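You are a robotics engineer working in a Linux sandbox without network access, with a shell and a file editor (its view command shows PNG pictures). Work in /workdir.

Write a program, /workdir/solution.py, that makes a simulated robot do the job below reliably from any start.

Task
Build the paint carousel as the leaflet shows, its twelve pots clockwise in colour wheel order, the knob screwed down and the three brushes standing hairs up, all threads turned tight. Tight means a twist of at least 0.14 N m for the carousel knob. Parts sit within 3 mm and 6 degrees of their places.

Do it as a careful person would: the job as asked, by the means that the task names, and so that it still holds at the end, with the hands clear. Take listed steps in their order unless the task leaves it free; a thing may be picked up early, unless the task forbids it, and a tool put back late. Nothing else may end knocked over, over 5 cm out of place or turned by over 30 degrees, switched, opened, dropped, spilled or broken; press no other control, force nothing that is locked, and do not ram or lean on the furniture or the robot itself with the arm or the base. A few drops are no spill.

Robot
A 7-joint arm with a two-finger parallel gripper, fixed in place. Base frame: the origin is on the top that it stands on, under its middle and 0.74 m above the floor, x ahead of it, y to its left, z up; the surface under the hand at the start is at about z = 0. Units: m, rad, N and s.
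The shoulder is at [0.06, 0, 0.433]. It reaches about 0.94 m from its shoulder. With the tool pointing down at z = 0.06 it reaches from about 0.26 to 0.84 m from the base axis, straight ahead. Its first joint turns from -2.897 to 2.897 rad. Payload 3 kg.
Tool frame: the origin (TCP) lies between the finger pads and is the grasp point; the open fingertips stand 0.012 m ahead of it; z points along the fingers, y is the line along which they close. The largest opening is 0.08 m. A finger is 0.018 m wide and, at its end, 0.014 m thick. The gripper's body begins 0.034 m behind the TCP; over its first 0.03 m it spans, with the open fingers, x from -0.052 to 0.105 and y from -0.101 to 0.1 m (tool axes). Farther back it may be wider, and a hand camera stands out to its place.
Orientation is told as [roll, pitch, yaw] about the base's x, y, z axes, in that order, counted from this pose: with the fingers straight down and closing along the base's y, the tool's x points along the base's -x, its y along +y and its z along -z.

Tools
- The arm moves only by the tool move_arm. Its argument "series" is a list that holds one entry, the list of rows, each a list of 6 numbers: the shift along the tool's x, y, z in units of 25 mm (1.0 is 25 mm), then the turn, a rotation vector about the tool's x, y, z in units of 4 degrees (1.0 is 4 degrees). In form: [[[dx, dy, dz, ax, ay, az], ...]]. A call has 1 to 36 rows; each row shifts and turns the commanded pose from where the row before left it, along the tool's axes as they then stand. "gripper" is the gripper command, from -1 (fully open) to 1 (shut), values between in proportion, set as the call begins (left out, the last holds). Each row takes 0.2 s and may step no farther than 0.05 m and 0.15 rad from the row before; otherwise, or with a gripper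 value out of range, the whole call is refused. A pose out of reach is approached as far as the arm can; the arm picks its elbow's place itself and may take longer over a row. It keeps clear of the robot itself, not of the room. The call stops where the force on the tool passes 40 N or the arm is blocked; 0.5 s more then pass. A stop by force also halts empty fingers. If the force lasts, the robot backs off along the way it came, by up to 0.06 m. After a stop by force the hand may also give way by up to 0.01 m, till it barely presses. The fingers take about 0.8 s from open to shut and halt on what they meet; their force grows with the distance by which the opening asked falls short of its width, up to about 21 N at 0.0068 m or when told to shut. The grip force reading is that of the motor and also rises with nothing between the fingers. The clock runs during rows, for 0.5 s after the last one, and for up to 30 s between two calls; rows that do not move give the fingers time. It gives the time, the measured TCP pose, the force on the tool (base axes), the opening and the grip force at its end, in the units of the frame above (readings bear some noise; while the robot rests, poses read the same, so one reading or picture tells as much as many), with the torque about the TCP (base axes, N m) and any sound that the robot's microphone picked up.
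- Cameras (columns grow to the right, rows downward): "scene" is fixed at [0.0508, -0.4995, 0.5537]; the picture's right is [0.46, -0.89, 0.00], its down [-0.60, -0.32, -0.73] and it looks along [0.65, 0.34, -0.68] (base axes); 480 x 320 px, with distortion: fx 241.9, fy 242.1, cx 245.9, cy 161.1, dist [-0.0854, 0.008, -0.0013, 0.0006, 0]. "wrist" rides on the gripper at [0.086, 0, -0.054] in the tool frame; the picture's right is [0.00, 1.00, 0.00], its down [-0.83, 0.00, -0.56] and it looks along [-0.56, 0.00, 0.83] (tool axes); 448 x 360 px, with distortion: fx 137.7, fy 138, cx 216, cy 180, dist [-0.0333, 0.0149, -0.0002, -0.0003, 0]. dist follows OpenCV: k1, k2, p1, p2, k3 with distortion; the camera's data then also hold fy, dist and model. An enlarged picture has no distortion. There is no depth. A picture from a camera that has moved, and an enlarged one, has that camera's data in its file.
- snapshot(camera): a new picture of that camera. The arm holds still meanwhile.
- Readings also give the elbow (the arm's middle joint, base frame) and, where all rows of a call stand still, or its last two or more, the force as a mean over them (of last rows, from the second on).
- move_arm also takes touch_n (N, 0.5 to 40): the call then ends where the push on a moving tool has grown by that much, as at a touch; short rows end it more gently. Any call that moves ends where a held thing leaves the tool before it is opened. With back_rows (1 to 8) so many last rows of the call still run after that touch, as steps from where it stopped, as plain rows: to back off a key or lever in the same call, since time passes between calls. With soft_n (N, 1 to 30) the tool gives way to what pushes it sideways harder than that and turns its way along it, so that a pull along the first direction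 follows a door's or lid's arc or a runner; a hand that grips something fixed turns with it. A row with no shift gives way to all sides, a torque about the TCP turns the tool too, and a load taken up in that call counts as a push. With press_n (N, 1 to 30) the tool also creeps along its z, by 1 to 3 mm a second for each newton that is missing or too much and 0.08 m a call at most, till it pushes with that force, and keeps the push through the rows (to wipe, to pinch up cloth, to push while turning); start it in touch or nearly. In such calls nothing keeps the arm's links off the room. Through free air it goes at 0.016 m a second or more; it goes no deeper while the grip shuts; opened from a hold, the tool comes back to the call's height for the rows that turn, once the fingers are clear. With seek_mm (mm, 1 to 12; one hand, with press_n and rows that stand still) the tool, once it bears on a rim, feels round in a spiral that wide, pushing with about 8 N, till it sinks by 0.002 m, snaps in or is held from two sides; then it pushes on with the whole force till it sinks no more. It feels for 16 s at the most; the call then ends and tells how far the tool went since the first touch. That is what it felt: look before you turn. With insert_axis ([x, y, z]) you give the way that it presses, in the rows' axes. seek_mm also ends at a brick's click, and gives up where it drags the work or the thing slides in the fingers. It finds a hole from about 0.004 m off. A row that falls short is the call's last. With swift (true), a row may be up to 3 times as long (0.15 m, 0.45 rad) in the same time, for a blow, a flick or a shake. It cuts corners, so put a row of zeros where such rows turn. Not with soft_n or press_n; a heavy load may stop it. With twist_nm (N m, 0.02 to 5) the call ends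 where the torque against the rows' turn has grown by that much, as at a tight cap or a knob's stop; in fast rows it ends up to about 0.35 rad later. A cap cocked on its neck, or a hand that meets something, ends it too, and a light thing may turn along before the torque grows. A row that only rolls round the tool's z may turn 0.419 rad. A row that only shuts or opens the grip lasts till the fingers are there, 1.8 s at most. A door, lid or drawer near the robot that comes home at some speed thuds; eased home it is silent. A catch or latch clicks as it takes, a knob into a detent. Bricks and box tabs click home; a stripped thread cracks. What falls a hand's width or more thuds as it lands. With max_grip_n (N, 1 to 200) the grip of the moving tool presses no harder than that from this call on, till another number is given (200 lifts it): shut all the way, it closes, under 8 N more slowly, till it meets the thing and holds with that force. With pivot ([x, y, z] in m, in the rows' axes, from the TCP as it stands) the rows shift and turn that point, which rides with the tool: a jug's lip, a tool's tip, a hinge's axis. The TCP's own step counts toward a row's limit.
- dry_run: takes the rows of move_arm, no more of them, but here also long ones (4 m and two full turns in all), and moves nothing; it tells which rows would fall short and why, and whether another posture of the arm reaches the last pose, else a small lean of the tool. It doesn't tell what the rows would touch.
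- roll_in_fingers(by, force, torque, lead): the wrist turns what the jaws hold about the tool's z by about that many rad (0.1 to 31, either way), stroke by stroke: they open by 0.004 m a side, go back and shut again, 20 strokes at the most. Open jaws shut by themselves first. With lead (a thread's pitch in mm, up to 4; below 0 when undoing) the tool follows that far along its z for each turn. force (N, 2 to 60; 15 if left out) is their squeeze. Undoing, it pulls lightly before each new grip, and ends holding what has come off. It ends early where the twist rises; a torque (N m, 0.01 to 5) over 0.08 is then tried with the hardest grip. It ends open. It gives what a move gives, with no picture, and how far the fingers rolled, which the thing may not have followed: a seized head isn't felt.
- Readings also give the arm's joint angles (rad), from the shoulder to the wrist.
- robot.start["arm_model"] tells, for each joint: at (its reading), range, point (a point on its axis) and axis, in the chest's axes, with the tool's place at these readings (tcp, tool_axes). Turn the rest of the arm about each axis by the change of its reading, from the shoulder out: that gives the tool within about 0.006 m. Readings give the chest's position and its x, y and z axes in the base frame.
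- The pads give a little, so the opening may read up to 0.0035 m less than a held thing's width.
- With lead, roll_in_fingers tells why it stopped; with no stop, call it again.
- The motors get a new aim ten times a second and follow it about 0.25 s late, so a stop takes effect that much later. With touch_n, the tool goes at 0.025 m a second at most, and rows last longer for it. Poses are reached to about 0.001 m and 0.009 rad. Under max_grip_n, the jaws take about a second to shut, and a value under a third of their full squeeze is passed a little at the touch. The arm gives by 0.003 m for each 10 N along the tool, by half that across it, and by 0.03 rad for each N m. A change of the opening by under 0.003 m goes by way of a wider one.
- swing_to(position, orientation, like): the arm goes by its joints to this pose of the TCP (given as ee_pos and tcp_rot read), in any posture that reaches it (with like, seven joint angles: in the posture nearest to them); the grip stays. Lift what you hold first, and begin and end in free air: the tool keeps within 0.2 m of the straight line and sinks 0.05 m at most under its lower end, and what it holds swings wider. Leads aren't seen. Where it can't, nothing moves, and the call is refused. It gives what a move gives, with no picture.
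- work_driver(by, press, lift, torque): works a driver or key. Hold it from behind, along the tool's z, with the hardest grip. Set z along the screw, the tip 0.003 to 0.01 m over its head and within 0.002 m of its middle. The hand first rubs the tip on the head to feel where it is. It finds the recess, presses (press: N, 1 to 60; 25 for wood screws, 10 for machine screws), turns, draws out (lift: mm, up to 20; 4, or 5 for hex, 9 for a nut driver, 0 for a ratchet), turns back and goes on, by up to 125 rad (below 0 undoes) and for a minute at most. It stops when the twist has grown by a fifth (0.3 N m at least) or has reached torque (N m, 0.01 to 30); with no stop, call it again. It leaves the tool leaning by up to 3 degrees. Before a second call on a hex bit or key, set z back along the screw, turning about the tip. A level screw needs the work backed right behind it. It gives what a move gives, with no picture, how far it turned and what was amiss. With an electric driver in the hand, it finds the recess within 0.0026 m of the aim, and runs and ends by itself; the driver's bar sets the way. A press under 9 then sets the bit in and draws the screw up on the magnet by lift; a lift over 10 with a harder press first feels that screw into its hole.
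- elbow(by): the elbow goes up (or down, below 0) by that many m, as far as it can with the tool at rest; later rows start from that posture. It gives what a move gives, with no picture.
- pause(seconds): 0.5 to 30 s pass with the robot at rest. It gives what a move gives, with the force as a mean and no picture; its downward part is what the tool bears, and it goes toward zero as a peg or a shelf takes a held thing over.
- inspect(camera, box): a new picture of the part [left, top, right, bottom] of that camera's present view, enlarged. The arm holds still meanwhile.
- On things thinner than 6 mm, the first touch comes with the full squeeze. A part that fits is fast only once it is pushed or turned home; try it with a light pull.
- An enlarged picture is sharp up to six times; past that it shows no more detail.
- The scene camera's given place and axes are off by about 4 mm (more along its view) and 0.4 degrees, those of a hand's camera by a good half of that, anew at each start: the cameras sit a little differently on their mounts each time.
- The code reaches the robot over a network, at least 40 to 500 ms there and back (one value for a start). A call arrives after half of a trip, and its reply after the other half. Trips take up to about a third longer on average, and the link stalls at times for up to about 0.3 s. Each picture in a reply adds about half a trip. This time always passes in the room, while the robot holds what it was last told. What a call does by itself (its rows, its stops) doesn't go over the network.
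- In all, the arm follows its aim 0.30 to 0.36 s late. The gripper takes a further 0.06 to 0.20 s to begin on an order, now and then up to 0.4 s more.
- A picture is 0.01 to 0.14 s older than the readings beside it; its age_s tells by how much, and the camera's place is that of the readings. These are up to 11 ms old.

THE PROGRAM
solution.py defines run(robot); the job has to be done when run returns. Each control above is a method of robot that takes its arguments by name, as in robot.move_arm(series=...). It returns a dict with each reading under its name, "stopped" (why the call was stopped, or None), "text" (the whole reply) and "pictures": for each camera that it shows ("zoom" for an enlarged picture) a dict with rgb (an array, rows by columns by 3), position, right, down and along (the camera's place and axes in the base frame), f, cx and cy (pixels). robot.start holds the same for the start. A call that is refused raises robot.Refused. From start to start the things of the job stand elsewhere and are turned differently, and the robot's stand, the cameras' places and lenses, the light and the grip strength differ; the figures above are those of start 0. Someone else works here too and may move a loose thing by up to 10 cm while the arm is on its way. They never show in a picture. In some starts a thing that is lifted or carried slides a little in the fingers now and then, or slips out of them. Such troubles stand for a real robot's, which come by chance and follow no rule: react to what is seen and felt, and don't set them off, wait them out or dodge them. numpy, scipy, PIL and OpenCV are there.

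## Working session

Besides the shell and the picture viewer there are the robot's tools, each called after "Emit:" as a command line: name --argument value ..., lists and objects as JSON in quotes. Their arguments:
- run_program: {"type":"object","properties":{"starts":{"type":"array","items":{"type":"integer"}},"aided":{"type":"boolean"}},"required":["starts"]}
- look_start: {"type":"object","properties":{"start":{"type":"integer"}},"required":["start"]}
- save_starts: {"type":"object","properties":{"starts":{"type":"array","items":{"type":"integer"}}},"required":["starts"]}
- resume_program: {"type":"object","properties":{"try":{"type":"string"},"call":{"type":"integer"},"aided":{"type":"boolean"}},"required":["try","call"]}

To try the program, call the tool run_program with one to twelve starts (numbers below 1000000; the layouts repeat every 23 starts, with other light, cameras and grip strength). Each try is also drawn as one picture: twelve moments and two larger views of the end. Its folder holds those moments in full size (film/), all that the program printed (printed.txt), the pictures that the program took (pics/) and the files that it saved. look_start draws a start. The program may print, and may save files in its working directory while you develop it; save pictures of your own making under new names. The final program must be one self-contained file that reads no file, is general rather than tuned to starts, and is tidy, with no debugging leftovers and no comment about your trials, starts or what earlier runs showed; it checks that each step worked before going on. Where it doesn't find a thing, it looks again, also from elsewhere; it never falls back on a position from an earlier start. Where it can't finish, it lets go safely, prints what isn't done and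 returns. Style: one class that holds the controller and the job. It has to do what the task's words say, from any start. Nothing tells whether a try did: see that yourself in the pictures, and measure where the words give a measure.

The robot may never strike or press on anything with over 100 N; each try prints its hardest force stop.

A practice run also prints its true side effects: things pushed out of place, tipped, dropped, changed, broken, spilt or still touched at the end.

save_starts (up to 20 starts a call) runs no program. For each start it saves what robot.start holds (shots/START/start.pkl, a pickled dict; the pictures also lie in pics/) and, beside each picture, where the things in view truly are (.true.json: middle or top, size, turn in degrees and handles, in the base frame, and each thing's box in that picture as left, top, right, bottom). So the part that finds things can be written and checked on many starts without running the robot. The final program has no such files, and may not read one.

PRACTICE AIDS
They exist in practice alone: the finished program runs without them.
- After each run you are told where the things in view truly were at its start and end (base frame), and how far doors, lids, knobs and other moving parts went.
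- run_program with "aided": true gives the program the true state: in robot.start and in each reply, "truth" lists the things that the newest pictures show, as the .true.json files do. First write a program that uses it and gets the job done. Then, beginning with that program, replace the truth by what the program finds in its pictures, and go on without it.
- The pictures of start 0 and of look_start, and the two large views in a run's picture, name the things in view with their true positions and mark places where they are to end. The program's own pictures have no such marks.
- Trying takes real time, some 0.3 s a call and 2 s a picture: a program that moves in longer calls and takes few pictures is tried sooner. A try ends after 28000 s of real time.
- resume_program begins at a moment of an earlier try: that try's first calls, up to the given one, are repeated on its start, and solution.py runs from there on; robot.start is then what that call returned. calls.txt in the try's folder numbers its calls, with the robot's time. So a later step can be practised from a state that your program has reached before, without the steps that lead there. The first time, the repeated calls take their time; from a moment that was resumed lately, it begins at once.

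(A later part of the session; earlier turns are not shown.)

```bash
cd /workdir; cat src/25_class.py src/27_arm.py src/30_sight.py
```

```text
class CarouselBuilder:
    """The controller and the job.  A step that fails raises RuntimeError."""

    def __init__(self, robot):
        self.robot = robot
        self.model = {key: np.array(value, float) for key, value in robot.start["arm_model"].items()}
        self.chest = np.array(robot.start["chest position"])
        self.optics = {key: robot.start["pictures"]["wrist"][key] for key in ("f", "cx", "cy")}
        self.lens = np.zeros(6)
        self.tint = self.leaflet = self.rack = self.held = self.hold = self.pockets = self.holes = None
        self.walls, self.reserved, self.way_back, self.twist = [], [], [], 0.
        self.gain = np.ones(3, np.float32)
        self.parts = {}
        for name in ("foot", "washer", "turntable", *WHEEL, "sleeve", "block", "knob",
                     "brush 1", "brush 2", "brush 3"):
            kind = "pot" if name in WHEEL else name.split()[0]
            form = SHAPES[kind]
            self.parts[name] = Record(name=name, kind=kind, shape=form, colour=WHEEL.get(name, form.colour),
                                      state="lost", xy=None, z=form.rest, tilt=0., facing=0., home=None,
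                                      handled=False, sought=False, tries=0)
        self.foot = self.parts["foot"]
        self.pots = [self.parts[name] for name in WHEEL]
        self.brushes = [part for part in self.parts.values() if part.kind == "brush"]
        self.read(robot.start)

    def standing(self):
        """The parts that stand about on the table, the foot and the brushes apart."""
        return [part for part in self.parts.values()
                if part.state == "loose" and not part.tilt and part.kind not in ("foot", "brush")]

    # ------------------------------------------------------------ the arm and what it must miss

    def forward(self, joints):
        """For rows of joint angles: the tool's place and axes, and each joint's point and axis."""
        model, count = self.model, len(joints)
        turn, shift = np.tile(np.eye(3), (count, 1, 1)), np.tile(self.chest, (count, 1))
        points, axes = [], []
        for k, (point, axis) in enumerate(zip(model["point"], model["axis"])):
            points.append(turn @ point + shift)
            axes.append(turn @ axis)
            turn = turn @ Rotation.from_rotvec(np.outer(joints[:, k] - model["at"][k], axis)).as_matrix()
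            shift = points[-1] - turn @ point
        return turn @ model["tcp"] + shift, turn @ model["tool_axes"].T, np.stack(points, 1), np.stack(axes, 1)

    def inverse(self, poses):
        """Joint angles with the elbow high, and whether they reach each pose."""
        goal, side = tool_axes(poses[:, 3], poses[:, 4]), bearing(poses)
        joints = np.tile([0, .4, 0, 2.0, 0, .7, 0], (len(poses), 1))
        joints[:, 0], joints[:, 6] = side, side - poses[:, 3]
        low, high = self.model["range"].T + [[.06], [-.06]]
        for step in range(45):
            tcp, tool, points, axes = self.forward(joints)
            twist = Rotation.from_matrix(goal @ tool.transpose(0, 2, 1)).as_rotvec()
            error = np.c_[poses[:, :3] - tcp, .3 * twist]
            jacobian = np.concatenate([np.cross(axes, tcp[:, None] - points), .3 * axes], 2)
            pull = np.array([0, 0, 1, 0, .02, 0, 0]) * (2e-3 if step < 33 else 0)
            normal = jacobian @ jacobian.transpose(0, 2, 1) + np.diag(pull + (2e-3 if step < 15 else 2e-4))
            change = np.linalg.solve(normal, jacobian @ error[..., None] - (pull * joints)[..., None])[..., 0]
            joints = np.clip(joints + np.clip(change, -.3, .3), low, high)
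        return joints, np.linalg.norm(error, axis=1) < .001

    def obstacles(self, skip=()):
        """Upright cylinders (x, y, radius, bottom, top) and convex blocks (rows of planes)."""
        low, high = np.array(STAND.low), np.array(STAND.high)
        cylinders = STAND_COLUMNS + self.reserved
        blocks = [box_planes((low + high)[:2] / 2, 0, (high - low)[:2] / 2, low[2], high[2])]
        for part in self.parts.values():
            if part.state == "held" or part.xy is None or part.name in skip:
                continue
            if part.tilt:
                turn, shift = part_frame(part)
                planes = box_planes(np.zeros(2), 0, [part.shape.radius] * 2, 0, part.shape.height)
                normals = planes[:, :3] @ turn.T
                blocks.append(np.c_[normals, planes[:, 3] + normals @ shift])
            else:
                cylinders += [(*part.xy, r, part.z + z0, part.z + z1) for r, z0, z1 in part.shape.solids]
        if self.parts["washer"].home is not None:
            cylinders.append((*self.parts["washer"].home, PEG.radius, 0, PEG.top))
        if self.rack:
            blocks.append(box_planes(self.rack.xy, self.rack.angle, RACK.half, 0, RACK.top))
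        if self.leaflet:
            blocks += leaflet_blocks(self.leaflet)
        return cylinders, blocks + [-wall[None] for wall in self.walls]

    def gaps(self, points, radii=0., skip=()):
        """For each row of points, its distance from each obstacle, up to 0.05."""
        cylinders, blocks = self.obstacles(skip)
        points = points.astype(np.float32)
        radii = np.broadcast_to(np.float32(radii), points.shape[1:2])
        low, high = points.min(0) - radii[:, None] - .05, points.max(0) + radii[:, None] + .05
        result = np.full((len(points), len(cylinders) + len(blocks)), .05)
        for k, (x, y, radius, bottom, top) in enumerate(cylinders):
            near = ((low < [x + radius, y + radius, top]) & (high > [x - radius, y - radius, bottom])).all(1)
            if near.any():
                p = points[:, near]
                across = np.hypot(p[..., 0] - x, p[..., 1] - y) - radius
                along = np.maximum(bottom - p[..., 2], p[..., 2] - top)
                distance = np.where((across > 0) & (along > 0), np.hypot(across, along),
                                    np.maximum(across, along))
                result[:, k] = (distance - radii[near]).min(1)
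        for k, planes in enumerate(blocks, len(cylinders)):
            distance = np.max([points @ plane[:3] - plane[3] for plane in np.float32(planes)], 0)
            result[:, k] = (distance - radii).min(1)
        return np.minimum(result, .05)

    def hand_gaps(self, tcp, tool, opening, load=None, skip=()):
        """Distances of the hand, and of what it holds, from each obstacle and the table."""
        local = np.vstack([HAND, finger_points(opening)] + ([] if load is None else [load]))
        points = local @ tool.transpose(0, 2, 1) + tcp[:, None]
        return np.c_[self.gaps(points, skip=skip), points[:, :len(HAND), 2].min(1).clip(max=.05)]

    def pose_gaps(self, poses, opening, load=None, skip=()):
        return self.hand_gaps(poses[:, :3], tool_axes(poses[:, 3], poses[:, 4]), opening, load, skip)

    def arm_gaps(self, joints):
        """Distances of forearm and wrist from each obstacle and the table."""
        _, _, points, axes = self.forward(joints)
        elbow, wrist, last, along, side = points[:, 3], points[:, 5], points[:, 6], axes[:, 4], axes[:, 5]
        last = last + axes[:, 6] * np.sum((wrist - last) * axes[:, 6], 1, keepdims=True)
        balls = [(elbow, .085), (last, .05), (last + .05 * axes[:, 6], .048), (last - .04 * axes[:, 6], .05)]
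        balls += [(wrist - back * along + aside * side, radius) for back, aside, radius in FOREARM]
        centres, radii = np.stack([ball[0] for ball in balls], 1), np.array([ball[1] for ball in balls])
        return np.c_[self.gaps(centres, radii), (centres[..., 2] - radii).min(1).clip(max=.05)]

    @staticmethod
    def load_points(part, hold):
        """The skin of a part in the tool frame, held as given."""
        return (skin(part.shape) - hold.offset) @ tool_axes(0., hold.lean)

    def load(self):
        return self.load_points(self.held, self.hold) if self.held else None

    # ------------------------------------------------------------ seeing

    def make_view(self, picture):
        """A picture with its colours set by the table's, and what the hand hides in it."""
        rgb = picture["rgb"].astype(np.float32) + 1
        self.balance(rgb)
        axes = np.array([picture["right"], picture["down"], picture["along"]])
        view = Record(rgb=cv2.GaussianBlur(rgb * self.gain, (0, 0), .8), f=picture["f"],
                      centre=np.array([picture["cx"], picture["cy"]]),
                      position=np.array(picture["position"]),
                      axes=Rotation.from_matrix(axes).as_matrix())
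        view.clear = np.zeros(rgb.shape[:2], np.uint8)
        view.clear[2:-2, 2:-2] = 1
        view.clear[np.arange(len(rgb)) > view.centre[1] + .72 * view.f] = 0
        tool = view.axes.T @ CAMERA_AXES
        fingers = (finger_points(self.opening) - CAMERA) @ tool.T + view.position
        for finger in np.split(fingers, 2):
            self.hide(view, finger, .0015 if self.lens.any() else .007)
        return view

    def balance(self, rgb):
        """Follows the camera's exposure and cast by the colour of the green table."""
        pixels = rgb[::4, ::4].reshape(-1, 3)
        pixels = pixels[(pixels[:, 1] > 25) & (pixels.max(1) < 250)]
        tint = np.log(pixels[:, [0, 2]] / pixels[:, 1:2])
        if self.tint is None:
            green = tint[(tint[:, 0] < -.08) & (tint[:, 1] < 0) & (tint[:, 0] > -.7)]
            self.tint = np.median(green, 0)
        guess = self.tint
        for _ in range(3):
            table = np.linalg.norm(tint - guess, axis=1) < .1
            if table.sum() < rgb.size / 48 * .04:
                return
            guess = np.median(tint[table], 0)
        if np.linalg.norm(guess - self.tint) < .15:
            self.gain = TABLE_RGB / np.median(pixels[table], 0)

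    def hide(self, view, points, margin=0.):
        """Marks the outline of these points as hidden in a view."""
        eye, axes = self.eye(view)
        depth = (points - eye) @ axes[2]
        if depth.min() > .005:
            hull = cv2.convexHull(np.int32(np.clip(self.project(view, points), -5000, 5000)))
            cv2.fillConvexPoly(view.clear, hull, 0)
            cv2.polylines(view.clear, [hull], True, 0, 1 + int(2 * margin * view.f / depth.mean()))

    def eye(self, view, lens=None):
        """A view's true place and axes, given the camera's offset on its mount."""
        lens = self.lens if lens is None else lens
        return (view.position + lens[:3] @ view.axes,
                Rotation.from_rotvec(lens[3:]).as_matrix() @ view.axes)

    def project(self, view, points, lens=None):
        eye, axes = self.eye(view, lens)
        local = (points - eye) @ axes.T
        return local[..., :2] / np.maximum(local[..., 2:], 1e-3) * view.f + view.centre

    def chart(self, views, height, low, high, cell):
        """The views laid together on a level plane, as hue, saturation and value."""
        size = tuple(int(n) for n in np.ceil((np.asarray(high) - low) / cell))
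        x, y = np.meshgrid(*[np.float32(low[k] + cell * np.arange(size[k])) for k in (0, 1)])
        total, weights = np.zeros(x.shape + (3,), np.float32), np.zeros_like(x)
        for view in views:
            eye, axes = self.eye(view)
            pinhole = np.array([[view.f, 0, view.centre[0]], [0, view.f, view.centre[1]], [0, 0, 1]])
            plane = axes @ np.c_[[cell, 0, 0], [0, cell, 0], np.r_[low, height] - eye]
            laid = cv2.warpPerspective(np.dstack([view.rgb, np.float32(view.clear)]), pinhole @ plane,
                                       size, flags=cv2.INTER_LINEAR | cv2.WARP_INVERSE_MAP)
            dx, dy, dz = x - eye[0], y - eye[1], height - eye[2]
            ahead = dx * axes[2, 0] + dy * axes[2, 1] + dz * axes[2, 2] > 0
            weight = np.float32((laid[..., 3] > .99) * ahead * (view.f / (dx**2 + dy**2 + dz**2))**2)
            total += laid[..., :3] * weight[..., None]
            weights += weight
        seen = weights > 0
        rgb = np.where(seen[..., None], total / np.maximum(weights, 1e-6)[..., None], TABLE_RGB)
        return Record(rgb=rgb, hsv=cv2.cvtColor(rgb, cv2.COLOR_RGB2HSV), seen=seen, xy=np.dstack([x, y]))

    def map_room(self, views):
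        """Finds the table's edges and the leaflet; walls stand at the edges behind it and to its left."""
        chart = self.chart(views, 0, (-.7, -1.2), (1.3, 1.2), .004)
        green = cv2.morphologyEx(np.uint8(is_table(chart.rgb) & chart.seen), cv2.MORPH_OPEN, np.ones((7, 7)))
        _, labels, stats, _ = cv2.connectedComponentsWithStats(green)
        points = chart.xy[labels == 1 + np.argmax(stats[1:, cv2.CC_STAT_AREA])]
        centre, size, angle = cv2.minAreaRect(points)
        self.table = box_planes(np.array(centre), np.radians(angle), np.array(size) / 2, 0, 0)[2:]
        self.bounds = points.min(0) - .02, points.max(0) + .02
        paper = colour_match(chart.hsv, ((0, 360), (0, .17), (125, 400))) * self.on_table(chart.xy, .02)
        paper = cv2.morphologyEx(np.uint8(paper > .5), cv2.MORPH_CLOSE, np.ones((5, 5)))
        paper = cv2.morphologyEx(paper, cv2.MORPH_OPEN, np.ones((3, 3)))
        _, labels, stats, _ = cv2.connectedComponentsWithStats(paper)
        sheet = chart.xy[labels == 1 + np.argmax(stats[1:, cv2.CC_STAT_AREA])]
        long_sides = self.table[int(size[0] > size[1])::2]
        rear = min(long_sides, key=lambda edge: edge[3] - edge[:2] @ sheet.mean(0))
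        back, along = rear[:2], np.array([-rear[1], rear[0]])
        depth = sheet @ back
        front = np.percentile(depth, .5)
        ends = np.percentile(sheet[depth < front + .03] @ along, [.5, 99.5])
        self.leaflet = Record(middle=back * front + along * ends.mean(), back=back, along=along,
                              half=(LEAFLET.width + abs(LEAFLET.width - np.ptp(ends))) / 2)
        side = max(self.table, key=lambda edge: edge[:2] @ along)
        self.walls = [edge + [0, 0, 0, .002] for edge in (rear, side)]

    def on_table(self, xy, margin=0.):
        return (xy @ self.table[:, :2].T - self.table[:, 3] < -margin).all(-1)

    def open_ground(self, xy):
        """Where on the table a loose thing can be."""
        offset = xy - self.leaflet.middle
        behind = ((offset @ self.leaflet.back > -.005)
                  & (np.abs(offset @ self.leaflet.along) < self.leaflet.half))
        under = ((xy > np.add(STAND.low[:2], .003)) & (xy < np.subtract(STAND.high[:2], .003))).all(-1)
        return self.on_table(xy, .005) & ~behind & ~under

    def find_rack(self, views):
        """Finds the brush rack, and with it the brushes that have not left it."""
        cell = .003
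        chart = self.chart(views, RACK.top, *self.bounds, cell)
        match = colour_match(chart.hsv, RACK.colour)
        ground, best = self.open_ground(chart.xy), (0, None, None)
        grid = np.stack(np.meshgrid(*[np.arange(-32, 33) * cell] * 2), -1)
        for angle in np.radians(np.arange(0, 180, 4)):
            local = np.abs(grid @ np.c_[heading(angle), heading(angle + np.pi / 2)])
            inside = (local < [.066, .017]).all(-1)
            around = (local < [.088, .042]).all(-1) & (local > [.072, .027]).any(-1)
            kernel = np.float32(inside / inside.sum() - around / around.sum())
            _, score, _, (i, j) = cv2.minMaxLoc(cv2.filter2D(match, -1, kernel) * ground)
            if score > best[0]:
                best = score, chart.xy[j, i].astype(float), angle
        score, xy, angle = best
        if score < .4:
            return
        if self.rack:
            angle = self.rack.angle + wrap(2 * (angle - self.rack.angle)) / 2
        holes, shifts = np.outer([-1, 0, 1], RACK.pitch * heading(angle)), []
        for brush, hole in zip(self.brushes, holes):
            found = not brush.handled and self.sharpen(views, changed(brush, xy=xy + hole, z=brush.shape.rest), .022)
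            if found:
                self.adopt(brush, found)
                shifts.append(found.xy - xy - hole)
        if shifts or not self.rack or np.linalg.norm(xy - self.rack.xy) > .025:
            self.rack = Record(xy=xy + np.median(shifts or [0], 0), angle=angle)
            for brush, hole in zip(self.brushes, holes):
                brush.home = self.rack.xy + hole

    def find_parts(self, views, parts, bounds=None, least=.25):
        """Shares the discs seen in these views out among standing parts: {name: xy} of those that show."""
        if not parts:
            return {}
        cell, charts, responses = .002, {}, []
        for part in parts:
            radius, height = part.shape.face
            height += part.z
            if height not in charts:
                charts[height] = self.chart(views, height, *(bounds or self.bounds), cell)
            chart = charts[height]
            responses.append(disc_response(colour_match(chart.hsv, part.colour), radius, cell))
        ground = self.open_ground(chart.xy)
        if self.rack:
            rack = box_planes(self.rack.xy, self.rack.angle, RACK.half, 0, 0)[2:]
            ground &= (chart.xy @ rack[:, :2].T - rack[:, 3]).max(-1) > .004
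        known = ("loose",) if parts[0].state == "mounted" else ("loose", "mounted")
        for other in self.parts.values():
            if other.state in known and all(other is not part for part in parts):
                ground &= np.linalg.norm(chart.xy - other.xy, axis=-1) > other.shape.face[0] + .005
        responses = np.array(responses) * ground
        spots = peaks(responses.max(0), len(parts) + 8, .034 / cell)
        spots = [(slice(max(j - 5, 0), j + 6), slice(max(i - 5, 0), i + 6)) for i, j in spots]
        scores = np.array([[response[spot].max() for spot in spots] for response in responses])
        found = {}
        for k, n in zip(*linear_sum_assignment(-scores)):
            if scores[k, n] > least:
                best = np.argmax(responses[k][spots[n]])
                found[parts[k].name] = chart.xy[spots[n]].reshape(-1, 2)[best].astype(float)
        return found

    def blobs(self, views, part, height, bounds, cell=.002):
        """Middles and long directions of the patches that have a part's colour, the likeliest first."""
        chart, form = self.chart(views, height, *bounds, cell), part.shape
        colour = HANDLE.colour if part.kind == "brush" else part.colour
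        mask = np.uint8((colour_match(chart.hsv, colour) > .5) & self.on_table(chart.xy))
        for operation, size in ((cv2.MORPH_CLOSE, .004), (cv2.MORPH_OPEN, .004),
                                (cv2.MORPH_CLOSE, min(form.height / 2, .024))):
            mask = cv2.morphologyEx(mask, operation, np.ones((int(size / cell) | 1,) * 2))
        count, labels = cv2.connectedComponents(mask)
        found = []
        for label in range(1, count):
            points = chart.xy[labels == label].astype(float)
            share = len(points) * cell**2 / (form.radius * max(1.4 * form.height, 3 * form.radius))
            if .2 < share < 6:
                middle, long_axis = points.mean(0), np.linalg.eigh(np.cov(points.T))[1][:, 1]
                cost = abs(np.log(share)) + (0 if part.xy is None else 3 * np.linalg.norm(middle - part.xy))
                found.append(Record(xy=middle, angle=np.arctan2(*long_axis[::-1]), cost=cost))
        return sorted(found, key=lambda blob: blob.cost)
```

```bash
cd /workdir; cat src/40_measure.py
```

```text
    # ------------------------------------------------------------ measuring

    def snap(self, points=None, margin=0.):
        """A wrist picture, enlarged about these points and a margin round them, or of the whole view."""
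        size, optics = np.array([448, 360]), self.optics
        low, half = np.zeros(2), size / 2
        if points is not None:
            local = ((np.atleast_2d(points) - self.tcp) @ self.axes - CAMERA) @ CAMERA_AXES.T
            depth = np.maximum(local[:, 2:], .02)
            pixels = local[:, :2] / depth * optics["f"] + [optics["cx"], optics["cy"]]
            room = margin * np.linalg.norm(local, axis=1, keepdims=True) / depth**2 * optics["f"]
            first, last = np.clip((pixels - room).min(0), 0, size), np.clip((pixels + room).max(0), 0, size)
            half = size / 2 * np.clip(((last - first) / size).max(), 1 / 6, 1)
            low = np.clip((first + last) / 2 - half, 0, size - 2 * half)
        box = [int(round(edge)) for edge in (*low, *(low + 2 * half))]
        return self.make_view(self.robot.inspect(camera="wrist", box=box)["pictures"]["zoom"])

    def edges(self, view, points, tangents, reach, lens=None):
        """The strongest edge across the outline near each point: pixels, normals, weights."""
        pixels = self.project(view, points, lens)
        along = self.project(view, points + 1e-4 * tangents, lens) - pixels
        along /= np.linalg.norm(along, axis=1, keepdims=True) + 1e-12
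        normals = np.c_[along[:, 1], -along[:, 0]]
        steps = np.arange(-reach - 1, reach + 1.01, .5)
        profile = 0
        for shift in (-1, 0, 1):
            where = np.float32(pixels[:, None] + shift * along[:, None] + steps[:, None] * normals[:, None])
            profile += cv2.remap(view.rgb, where[..., 0], where[..., 1], cv2.INTER_LINEAR,
                                 borderMode=cv2.BORDER_REPLICATE) / 3
        slope = np.linalg.norm(profile[:, 2:] - profile[:, :-2], axis=2) / (profile[:, 1:-1].mean(2) + 60)
        steps, rows = steps[1:-1], np.arange(len(points))
        best = 1 + np.argmax((slope * np.exp(-.5 * (steps / reach)**2))[:, 1:-1], 1)
        before, peak, after = (slope[rows, best + k] for k in (-1, 0, 1))
        offsets = steps[best] + .5 * np.clip(.5 * (before - after) / np.minimum(before - 2 * peak + after, -1e-9), -1, 1)
        index = np.int32(np.clip(pixels.round(), 0, np.array(view.clear.shape[::-1]) - 1))
        visible = view.clear[index[:, 1], index[:, 0]] > 0
        weights = visible * (peak >= before) * (peak >= after) * np.minimum(peak / .05, 1)
        return Record(pixels=pixels + offsets[:, None] * normals, normals=normals, weights=weights,
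                      offsets=offsets, visible=visible)

    def edge_score(self, view, points, tangents, width):
        """How strongly the picture changes across each of many outlines, 0 to 1."""
        pixels = self.project(view, points)
        along = self.project(view, points + 1e-4 * tangents) - pixels
        across = along[..., ::-1] * [1, -1] / (np.linalg.norm(along, axis=-1, keepdims=True) + 1e-12)
        width = max(1., width * view.f / np.linalg.norm(points.mean((0, 1)) - view.position))
        rgb = cv2.GaussianBlur(view.rgb, (0, 0), width / 2)
        left, right = (cv2.remap(rgb, np.float32(pixels + side * across), None, cv2.INTER_LINEAR,
                                 borderMode=cv2.BORDER_REPLICATE) for side in (-width, width))
        slope = np.linalg.norm(left - right, axis=-1) / ((left + right).mean(-1) / 2 + 60)
        visible = cv2.remap(view.clear, np.float32(pixels), None, cv2.INTER_NEAREST)
        return (np.tanh(slope / .25) * visible).sum(-1) / np.maximum(visible.sum(-1), .6 * points.shape[1])

    def fit(self, views, outlines, place, guess, reaches=(.002, .001, .0005), spread=None, free_lens=False):
        """Moves an outline onto the edges in the views.

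        place(x) gives the outline's turn and shift for the unknowns x; with free_lens the last
        six of them are the camera's offset.  spread holds them near the guess.  Returns x and
        the share of the visible outline that lies on an edge.
        """
        x = guess = np.array(guess, float)

        def lens(x):
            return x[-6:] if free_lens else self.lens

        def posed(x):
            turn, shift = place(x)
            return [(points @ turn.T + shift, tangents @ turn.T) for points, tangents in outlines]

        def find(x, reach):
            return [self.edges(view, points, tangents, max(2., round(reach * scale)), lens(x))
                    for view, (points, tangents), scale in zip(views, posed(x), scales)]

        def misses(x):
            rows = [((self.project(view, points, lens(x)) - edge.pixels) * edge.normals).sum(1) * edge.weights
                    for view, (points, _), edge in zip(views, posed(x), found)]
            return np.concatenate(rows + ([] if spread is None else [(x - guess) / spread]))

        scales = [view.f / np.linalg.norm(points.mean(0) - view.position)
                  for view, (points, _) in zip(views, posed(x))]
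        for reach in reaches:
            found = find(x, reach)
            x = least_squares(misses, x, loss="cauchy", x_scale=1e-3, max_nfev=12,
                              f_scale=max(.6, reach * np.mean(scales) / 4)).x
        support = [np.sum(edge.weights * (np.abs(edge.offsets) < max(1.2, .0005 * scale)))
                   / max(edge.visible.sum(), 20) for edge, scale in zip(find(x, .001), scales)]
        return x, min(support)

    def colour_share(self, view, part, turn, shifts):
        """For each shift of a part, how much of its upper side shows the part's colour there."""
        form, up, colour = part.shape, turn[2], part.colour
        if abs(up[2]) > (.99 if part.kind == "brush" else .7):
            patch = np.vstack([circle([0, 0, form.face[1] * (up[2] > 0)], form.face[0] * share,
                                      np.arange(count) * 2 * np.pi / count) for share, count in ((.5, 8), (.8, 16))])
        else:
            length, colour = (HANDLE.length, HANDLE.colour) if part.kind == "brush" else (form.height, colour)
            patch = np.vstack([circle([0, 0, z], form.grip[0], np.arctan2(up[1], up[0]) + np.array([-.5, 0, .5]))
                               for z in length * np.array([.06, .12, .3, .5, .7, .78, .86, .94])])
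        pixels = np.float32(self.project(view, shifts[:, None] + patch @ turn.T))
        match = colour_match(cv2.cvtColor(view.rgb, cv2.COLOR_RGB2HSV), colour)
        match, visible = (cv2.remap(layer, pixels, None, cv2.INTER_NEAREST) for layer in (match, view.clear))
        return (match * visible).sum(1) / np.maximum(visible.sum(1), 10)

    def outline_in(self, view, part):
        """A part's outline in a view, in its own frame; of a standing brush, the upper end alone."""
        turn, shift = part_frame(part)
        points, tangents = outline(part.shape, (self.eye(view)[0] - shift) @ turn)
        shown = points[:, 2] >= (.08 if part.kind == "brush" and not part.tilt else -1)
        return points[shown], tangents[shown]

    def slide_onto(self, views, part, window):
        """The part, shifted within a window to where edges and colour fit it best, with that score."""
        turn, shift = part_frame(part)
        steps = np.mgrid[-window:window:21j, -window:window:21j, :1].reshape(3, -1).T
        scores = 1
        for view in views:
            points, tangents = self.outline_in(view, part)
            colour = self.colour_share(view, part, turn, shift + steps)
            scores *= (colour > .3) * np.minimum(colour, .8) * self.edge_score(
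                view, points @ turn.T + (shift + steps)[:, None], tangents @ turn.T, window / 10)
        return changed(part, xy=part.xy + steps[np.argmax(scores), :2], score=scores.max())

    def fit_part(self, views, part, reach, free):
        """The part as it best meets the edges, with its support; unless free, height and tilt are kept."""
        form, (turn, shift) = part.shape, part_frame(part)
        half = np.array([0, 0, form.height / 2])

        def place(x):
            turned = Rotation.from_rotvec(x[3:]).as_matrix() @ turn
            return turned, shift + turn @ half + x[:3] - turned @ half

        spread = [1, 1, .001, .03, .03, .03] if free else [1, 1, 1e-7, 1e-6, 1e-6, .05 if part.tilt else 1e-6]
        x, support = self.fit(views, [self.outline_in(view, part) for view in views], place, np.zeros(6),
                              (reach,) * (1 + 2 * free) + (.001, .0005), spread)
        turned, moved = place(x)
        found = changed(part, xy=part.xy + x[:2], facing=np.arctan2(turned[1, 2], turned[0, 2]), score=support)
        if free:
            tilt = np.arccos(turned[2, 2].clip(-1, 1))
            z = moved[2] - stance(form, found.xy, 0, tilt)[1][2]
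            square = round(tilt / (np.pi / 2)) * np.pi / 2
            found.tilt = square if abs(tilt - square) * max(form.radius, form.height / 2) < .002 else tilt
            found.z = part.z if z < part.z + .003 else z
        return found

    def locate(self, views, guesses, window=.012, free=False):
        """The best of some guesses at how a part stands or lies, made exact; None if none shows."""
        guesses = sorted((self.slide_onto(views, guess, window) for guess in guesses), key=lambda guess: -guess.score)
        found = [self.fit_part(views, guess, max(window / 8, .0015), free) for guess in guesses[:6] if guess.score > 0]
        return max((part for part in found if part.score > .35), key=lambda part: part.score, default=None)

    @staticmethod
    def adopt(part, found):
        """Takes a measured place as the part's own."""
        part.xy, part.z, part.tilt, part.facing, part.state = found.xy, found.z, found.tilt, found.facing, "loose"
        if part.z == part.shape.rest > 0 and not part.tilt:
            part.home = part.xy

    def sharpen(self, views, part, window=.012):
        """The part as measured in the view that shows it best; None if it does not show there."""
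        def quality(view):
            point = np.r_[part.xy, part.z + part.shape.face[1]]
            column, row = np.int32(self.project(view, point))
            shown = 0 <= row < len(view.clear) and 0 <= column < view.clear.shape[1] and view.clear[row, column]
            return shown * view.f / np.linalg.norm(point - view.position)**3

        return self.locate([max(views, key=quality)], [part], window)

    def calibrate(self):
        """Finds the camera's offset on its mount from views all round the brush block."""
        block, views, places = self.parts["block"], [], []
        for k, turn in enumerate(np.linspace(-1.5, 3.2, 6)):
            lean, height, back = (.35, .17, 0) if k % 2 else (0, .27, .1)
            try:
                self.look_down(block.xy, height, lean, back, turn)
            except RuntimeError:
                continue
            view = self.snap(np.r_[block.xy, .04], .05)
            rough = self.find_parts([view], [block], (block.xy - .07, block.xy + .07))
            found = rough and self.locate([view], [changed(block, xy=rough["block"])])
            if found:
                views.append(view)
                places.append(found.xy)
        if len(views) < 4:
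            raise RuntimeError("the brush block was not seen from enough sides")
        rim = ring_outline([[0, 0, block.shape.height]], block.shape.radius)
        x, support = self.fit(views, [rim] * len(views), lambda x: (np.eye(3), np.r_[x[:2], 0]),
                              np.r_[np.mean(places, 0), self.lens],
                              (.012, .008, .005, .003, .002, .001, .0005, .0005),
                              np.r_[1, 1, [.004] * 3, [.006] * 3], free_lens=True)
        if support < .4:
            raise RuntimeError("the views of the brush block disagree")
        block.xy, self.lens = x[:2], x[2:]

    def fit_leaflet(self, views):
        """Fits the leaflet's lower and side edges exactly."""
        sheet = self.leaflet
        along, up = np.r_[sheet.along, 0], np.r_[LEAFLET.run * sheet.back, LEAFLET.top]
        steps = np.linspace(.04, .96, 40)[:, None]
        shown = joined(((steps - .5) * LEAFLET.width * along, np.tile(along, (40, 1))),
                       *[(side * LEAFLET.width * along + steps * up, np.tile(up, (40, 1))) for side in (-.5, .5)])

        def place(x):
            return turn_z(x[2]), np.r_[sheet.middle + x[0] * sheet.back + x[1] * sheet.along, 0]

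        views = sorted(views, key=lambda view: np.linalg.norm(view.position[:2] - sheet.middle))[:12]
        starts = np.mgrid[-.012:.0121:.004, -.06:.0601:.004, :1].reshape(3, -1).T
        points = shown[0] + np.array([place(x)[1] for x in starts])[:, None]
        best = starts[np.argmax(sum(self.edge_score(view, points, shown[1], .004) for view in views))]
        x, _ = self.fit(views, [shown] * len(views), place, best, (.008, .005, .003, .002), (.01, .01, .02))
        turn, shift = place(x)
        self.leaflet = Record(middle=shift[:2], back=turn[:2, :2] @ sheet.back, along=turn[:2, :2] @ sheet.along,
                              half=LEAFLET.width / 2 + .001)

    def follow_moves(self):
        """Looks round, and goes after any standing part that seems moved; True if the hand did go."""
        view = self.snap()
        self.hide_tall(view)
        middle, went = view.position[:2], False
        near = [part for part in self.standing() if np.linalg.norm(part.xy - middle) < .4 and part.z < .02]
        for name, xy in self.find_parts([view], near, (middle - .3, middle + .3), .6).items():
            part = self.parts[name]
            if (.015 < np.linalg.norm(xy - part.xy) < .15
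                    and self.colour_share(view, part, np.eye(3), np.r_[part.xy, part.z][None]) < .3):
                self.look_down(xy, .3)
                close = self.snap(np.r_[xy, part.z], part.shape.radius + .05)
                self.hide_tall(close)
                self.adopt(part, self.locate([close], [changed(part, xy=xy)], .024) or part)
                went = True
        return went

    def hide_tall(self, view):
        """Hides the stand, the held part and the growing carousel in a view."""
        self.hide(view, box_skin(STAND.low, STAND.high, 1))
        if self.held:
            self.hide(view, self.load() @ self.axes.T + self.tcp, .002)
        for part in self.parts.values():
            if part.state == "mounted":
                self.hide_part(view, part)

    def hide_part(self, view, part, above=-1.):
        """Hides those pieces of a part that reach above a height."""
        turn, shift = part_frame(part)
        for radius, z0, z1 in part.shape.solids:
            points = ring_outline([[0, 0, z0], [0, 0, z1]], radius + .002)[0] @ turn.T + shift
            if points[:, 2].max() > above:
                self.hide(view, points)

    def hide_others(self, view, part):
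        """Hides all that is known, bar one part and the broad discs that it may lie on."""
        sheet = self.leaflet
        self.hide(view, box_skin(STAND.low, STAND.high, 1))
        self.hide(view, np.array([[*sheet.middle + side * sheet.half * sheet.along + up * LEAFLET.run * sheet.back,
                                   up * LEAFLET.top] for side in (-1, 1) for up in (0, 1)]))
        for other in self.parts.values():
            if other.state in ("loose", "mounted") and other is not part:
                self.hide_part(view, other, {"foot": .03, "turntable": other.z + .02}.get(other.kind, -1.))

    def measure_post(self):
        """Finds the post from above, and what now lies around it; searches wider if it has been moved."""
        foot = self.foot
        self.look_down(foot.xy, .3)
        if self.follow_moves():
            self.look_down(foot.xy, .3)
        xy = self.sight_post(foot.xy)
        for base in [self.parts[name] for name in ("block", "turntable", "foot")]:
            if xy is None and base.state == "mounted":
                found = self.find_parts([self.snap(np.r_[foot.xy, 0], .24)], [base], (foot.xy - .27, foot.xy + .27))
                if found:
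                    self.look_down(found[base.name], .3)
                    xy = self.sight_post(found[base.name])
        if xy is None:
            raise RuntimeError("the post does not show")
        shift = xy - foot.xy
        for part in self.parts.values():
            if part.state == "mounted":
                part.xy = part.xy + shift

    def sight_post(self, near):
        """The post's exact place near a guess, by its tip or by the block on it; None if it is not there."""
        block = self.parts["block"]
        marks = [(block.shape.radius, BRUSH_HOLES.rim)] if block.state == "mounted" else self.foot.shape.marks
        view = self.snap(np.r_[near, POST.top], marks[-1][0] + .016)
        points, tangents = joined(*[ring_outline([[0, 0, z]], radius) for radius, z in marks])
        shifts = np.mgrid[-.014:.014:.0005, -.014:.014:.0005, :1].reshape(3, -1).T + np.r_[near, 0]
        rough = shifts[np.argmax(self.edge_score(view, points + shifts[:, None], tangents, .0005))]
        xy, support = self.fit([view], [(points, tangents)], lambda x: (np.eye(3), np.r_[x, 0]), rough[:2],
                               (.0005, .0005))
        return xy if support > .5 else None

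    def measure_part(self, part):
        """Measures a part afresh from where the hand waits over it."""
        turn, shift = part_frame(part)
        points = skin(part.shape) @ turn.T + shift
        view = self.snap(points[points[:, 2] > points[:, 2].max() - .07], .016)
        if part.z < .02:
            self.hide_tall(view)
        found = self.locate([view], [part])
        if found is None:
            part.state = "lost"
            raise RuntimeError(f"the {part.name} is not where it was")
        self.adopt(part, found)

    def view_held(self):
        """An enlarged picture of the held part, and a rule that gives its turn and shift for a hold."""
        part = self.held
        core = np.linalg.norm(skin(part.shape)[:, :2], axis=1) < .05
        view = self.snap(self.load()[core] @ self.axes.T + self.tcp, .006 if part.kind == "brush" else .009)
        tool = view.axes.T @ CAMERA_AXES
        tcp, tool = view.position - tool @ CAMERA, self.axes

        def place(x):
            turn = tool @ tool_axes(0., x[3]).T
            return turn, tcp - turn @ x[:3]

        return view, place

    def learn_hold(self, resting):
        """Finds where a freshly gripped part is in the hand, and where exactly its edges show."""
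        view, place = self.view_held()
        hold, (eye, axes) = self.hold, self.eye(view)
        x = np.r_[hold.offset, hold.lean]
        for _ in range(2):
            turn, shift = place(x)
            points, tangents = outline(self.held.shape, (eye - shift) @ turn)
            found, support = self.search_hold(view, place, (points, tangents), x, resting)
            if support > .3:
                x = found
                if resting:
                    break
            resting = False
        if support <= .3:
            raise RuntimeError(f"the {self.held.name} does not sit properly in the hand")
        turn, shift = place(x)
        points = points @ turn.T + shift
        depth = (points - eye) @ axes[2] / view.f
        edge = self.edges(view, points, tangents @ turn.T, max(2., round(.0006 / depth.mean())))
        points += (edge.offsets * depth)[:, None] * edge.normals @ axes[:2]
        self.hold = changed(hold, offset=x[:3], lean=x[3],
                            outline=(((points - shift) @ turn)[edge.weights > .5], tangents[edge.weights > .5]))

    def search_hold(self, view, place, shown, start, resting=False):
        """The offset and lean, near a start, at which the held part's outline meets its edges; and the support.

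        While the part still rests on something, its height and tilt are known.
        """
        def doubt(change):
            return np.abs(change) @ [4, 0, 4, .2]

        if resting:
            level = np.array([np.cos(self.hold.tilt), 0, np.sin(self.hold.tilt), 0])
            changes, spread = np.outer(np.arange(-.004, .0041, .0005), level), np.abs(level) / 1e3 + [0, .0003, 0, 0]
        else:
            tilt, step = {"pot": (.4, .08), "turntable": (.4, .08), "brush": (.3, .012)}.get(self.held.kind, (0, 1))
            changes = np.mgrid[-.009:.0121:.001, :1, -.006:.0121:.002, -tilt:tilt + .001:step].reshape(4, -1).T
            spread = np.array([.003, .0003, .001, .01 if tilt else 1e-4])
        turns, shifts = map(np.array, zip(*map(place, start + changes)))
        turns = turns.transpose(0, 2, 1)
        scores = self.edge_score(view, shown[0] @ turns + shifts[:, None], shown[1] @ turns, .0007) - doubt(changes)
        fits = [self.fit([view], [shown], place, start + change, (.001, .0005, .0005), spread + 1e-6)
                for change in changes[np.argsort(-scores)[:5]]]
        return max(fits, key=lambda fit: fit[1] - 2 * doubt(fit[0] - start))

    def measure_hold(self):
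        """Measures how the held part now sits between the fingers; True if it has slid."""
        if self.hold.outline is None:
            self.learn_hold(False)
            return True
        view, place = self.view_held()
        start = np.r_[self.hold.offset, self.hold.lean]
        x, support = self.fit([view], [self.hold.outline], place, start, (.0005,), (1, 1, 1e-7, 1e-6))
        if support > .7 and np.linalg.norm(x - start) < .0005:
            return False
        x, support = self.search_hold(view, place, self.hold.outline, start)
        if support < .4:
            raise RuntimeError(f"the {self.held.name} does not sit properly in the hand")
        self.hold = changed(self.hold, offset=x[:3], lean=x[3])
        return np.linalg.norm((x - start) * [1, 1, 1, self.held.shape.height / 2]) > .0007

    def fit_turned(self, view, shown, period):
        """The turn about the post at which an outline centred on it best meets the edges."""
        angles = np.arange(0, period, .0005 / np.linalg.norm(shown[0][:, :2], axis=1).mean())
        turns = np.array([turn_z(angle).T for angle in angles])
        return angles[np.argmax(self.edge_score(view, shown[0] @ turns + np.r_[self.foot.xy, 0],
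                                                shown[1] @ turns, .0012))]

    def read_wheel(self):
        """Looks down on the turntable: finds its pockets, and which pots sit in theirs."""
        self.look_down(self.foot.xy, .3)
        view = self.snap(np.r_[self.foot.xy, .06], .135)
        top, steps = POCKETS.floor + .046, -np.arange(12) * np.pi / 6
        chart = self.chart([view], top, self.foot.xy - .14, self.foot.xy + .14, .001)
        angles = np.radians(np.arange(360))
        cells = np.int32((.14 + POCKETS.ring * heading(angles)) / .001)
        shows = np.array([disc_response(colour_match(chart.hsv, pot.colour), .017, .001)[cells[:, 1], cells[:, 0]]
                          for pot in self.pots])
        mounted = np.array([pot.state == "mounted" for pot in self.pots])
        if mounted.any():
            total = sum(np.roll(shows[k], 30 * k) for k in np.flatnonzero(mounted))
            angle = angles[np.argmax(total)]
        else:
            pockets = ring_outline(circle([0, 0, POCKETS.rim], POCKETS.ring, steps), POCKETS.radius)
            angle = self.fit_turned(view, pockets, np.pi / 6) + steps
            angle = angle[np.argmax(heading(angle) @ self.leaflet.back)]
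        seated = mounted & (shows[np.arange(12), np.int32(np.degrees(angle + steps).round()) % 360] > .3)
        centres = circle([0, 0, 0], POCKETS.ring, steps)
        shown = joined(*[ring_outline([centre + [0, 0, top if full else POCKETS.rim]],
                                      .0165 if full else POCKETS.radius) for centre, full in zip(centres, seated)])
        x, support = self.fit([view], [shown], lambda x: (turn_z(x[2]), np.r_[x[:2], 0]),
                              np.r_[self.foot.xy, angle], (.003, .002, .001, .001))
        if support < .3 or np.linalg.norm(x[:2] - self.foot.xy) > .004:
            raise RuntimeError("the turntable's pockets do not show")
        self.pockets = x[:2] + POCKETS.ring * heading(x[2] + steps)
        for k in np.flatnonzero(mounted):
            self.pots[k].xy, self.pots[k].state = self.pockets[k], "mounted" if seated[k] else "lost"

    def read_block(self):
        """Looks down on the mounted block and finds its empty brush holes."""
        self.look_down(self.foot.xy, .3)
        view = self.snap(np.r_[self.foot.xy, BRUSH_HOLES.rim], .04)
        for brush in self.brushes:
            if brush.state == "mounted":
                self.hide_part(view, brush)
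        steps = np.arange(3) * 2 * np.pi / 3
        holes = ring_outline(circle([0, 0, BRUSH_HOLES.rim], BRUSH_HOLES.ring, steps), BRUSH_HOLES.radius)
        angle = self.fit_turned(view, holes, 2 * np.pi / 3)
        shown = joined(holes, ring_outline([[0, 0, BRUSH_HOLES.rim]], SHAPES["block"].radius))
        x, support = self.fit([view], [shown], lambda x: (turn_z(x[2]), np.r_[x[:2], 0]),
                              np.r_[self.foot.xy, angle])
        if support < .4 or np.linalg.norm(x[:2] - self.foot.xy) > .003:
            raise RuntimeError("the block's holes do not show")
        self.holes = [xy for xy in x[:2] + BRUSH_HOLES.ring * heading(x[2] + steps)
                      if all(np.linalg.norm(xy - brush.xy) > .015 for brush in self.brushes if brush.state == "mounted")]
```

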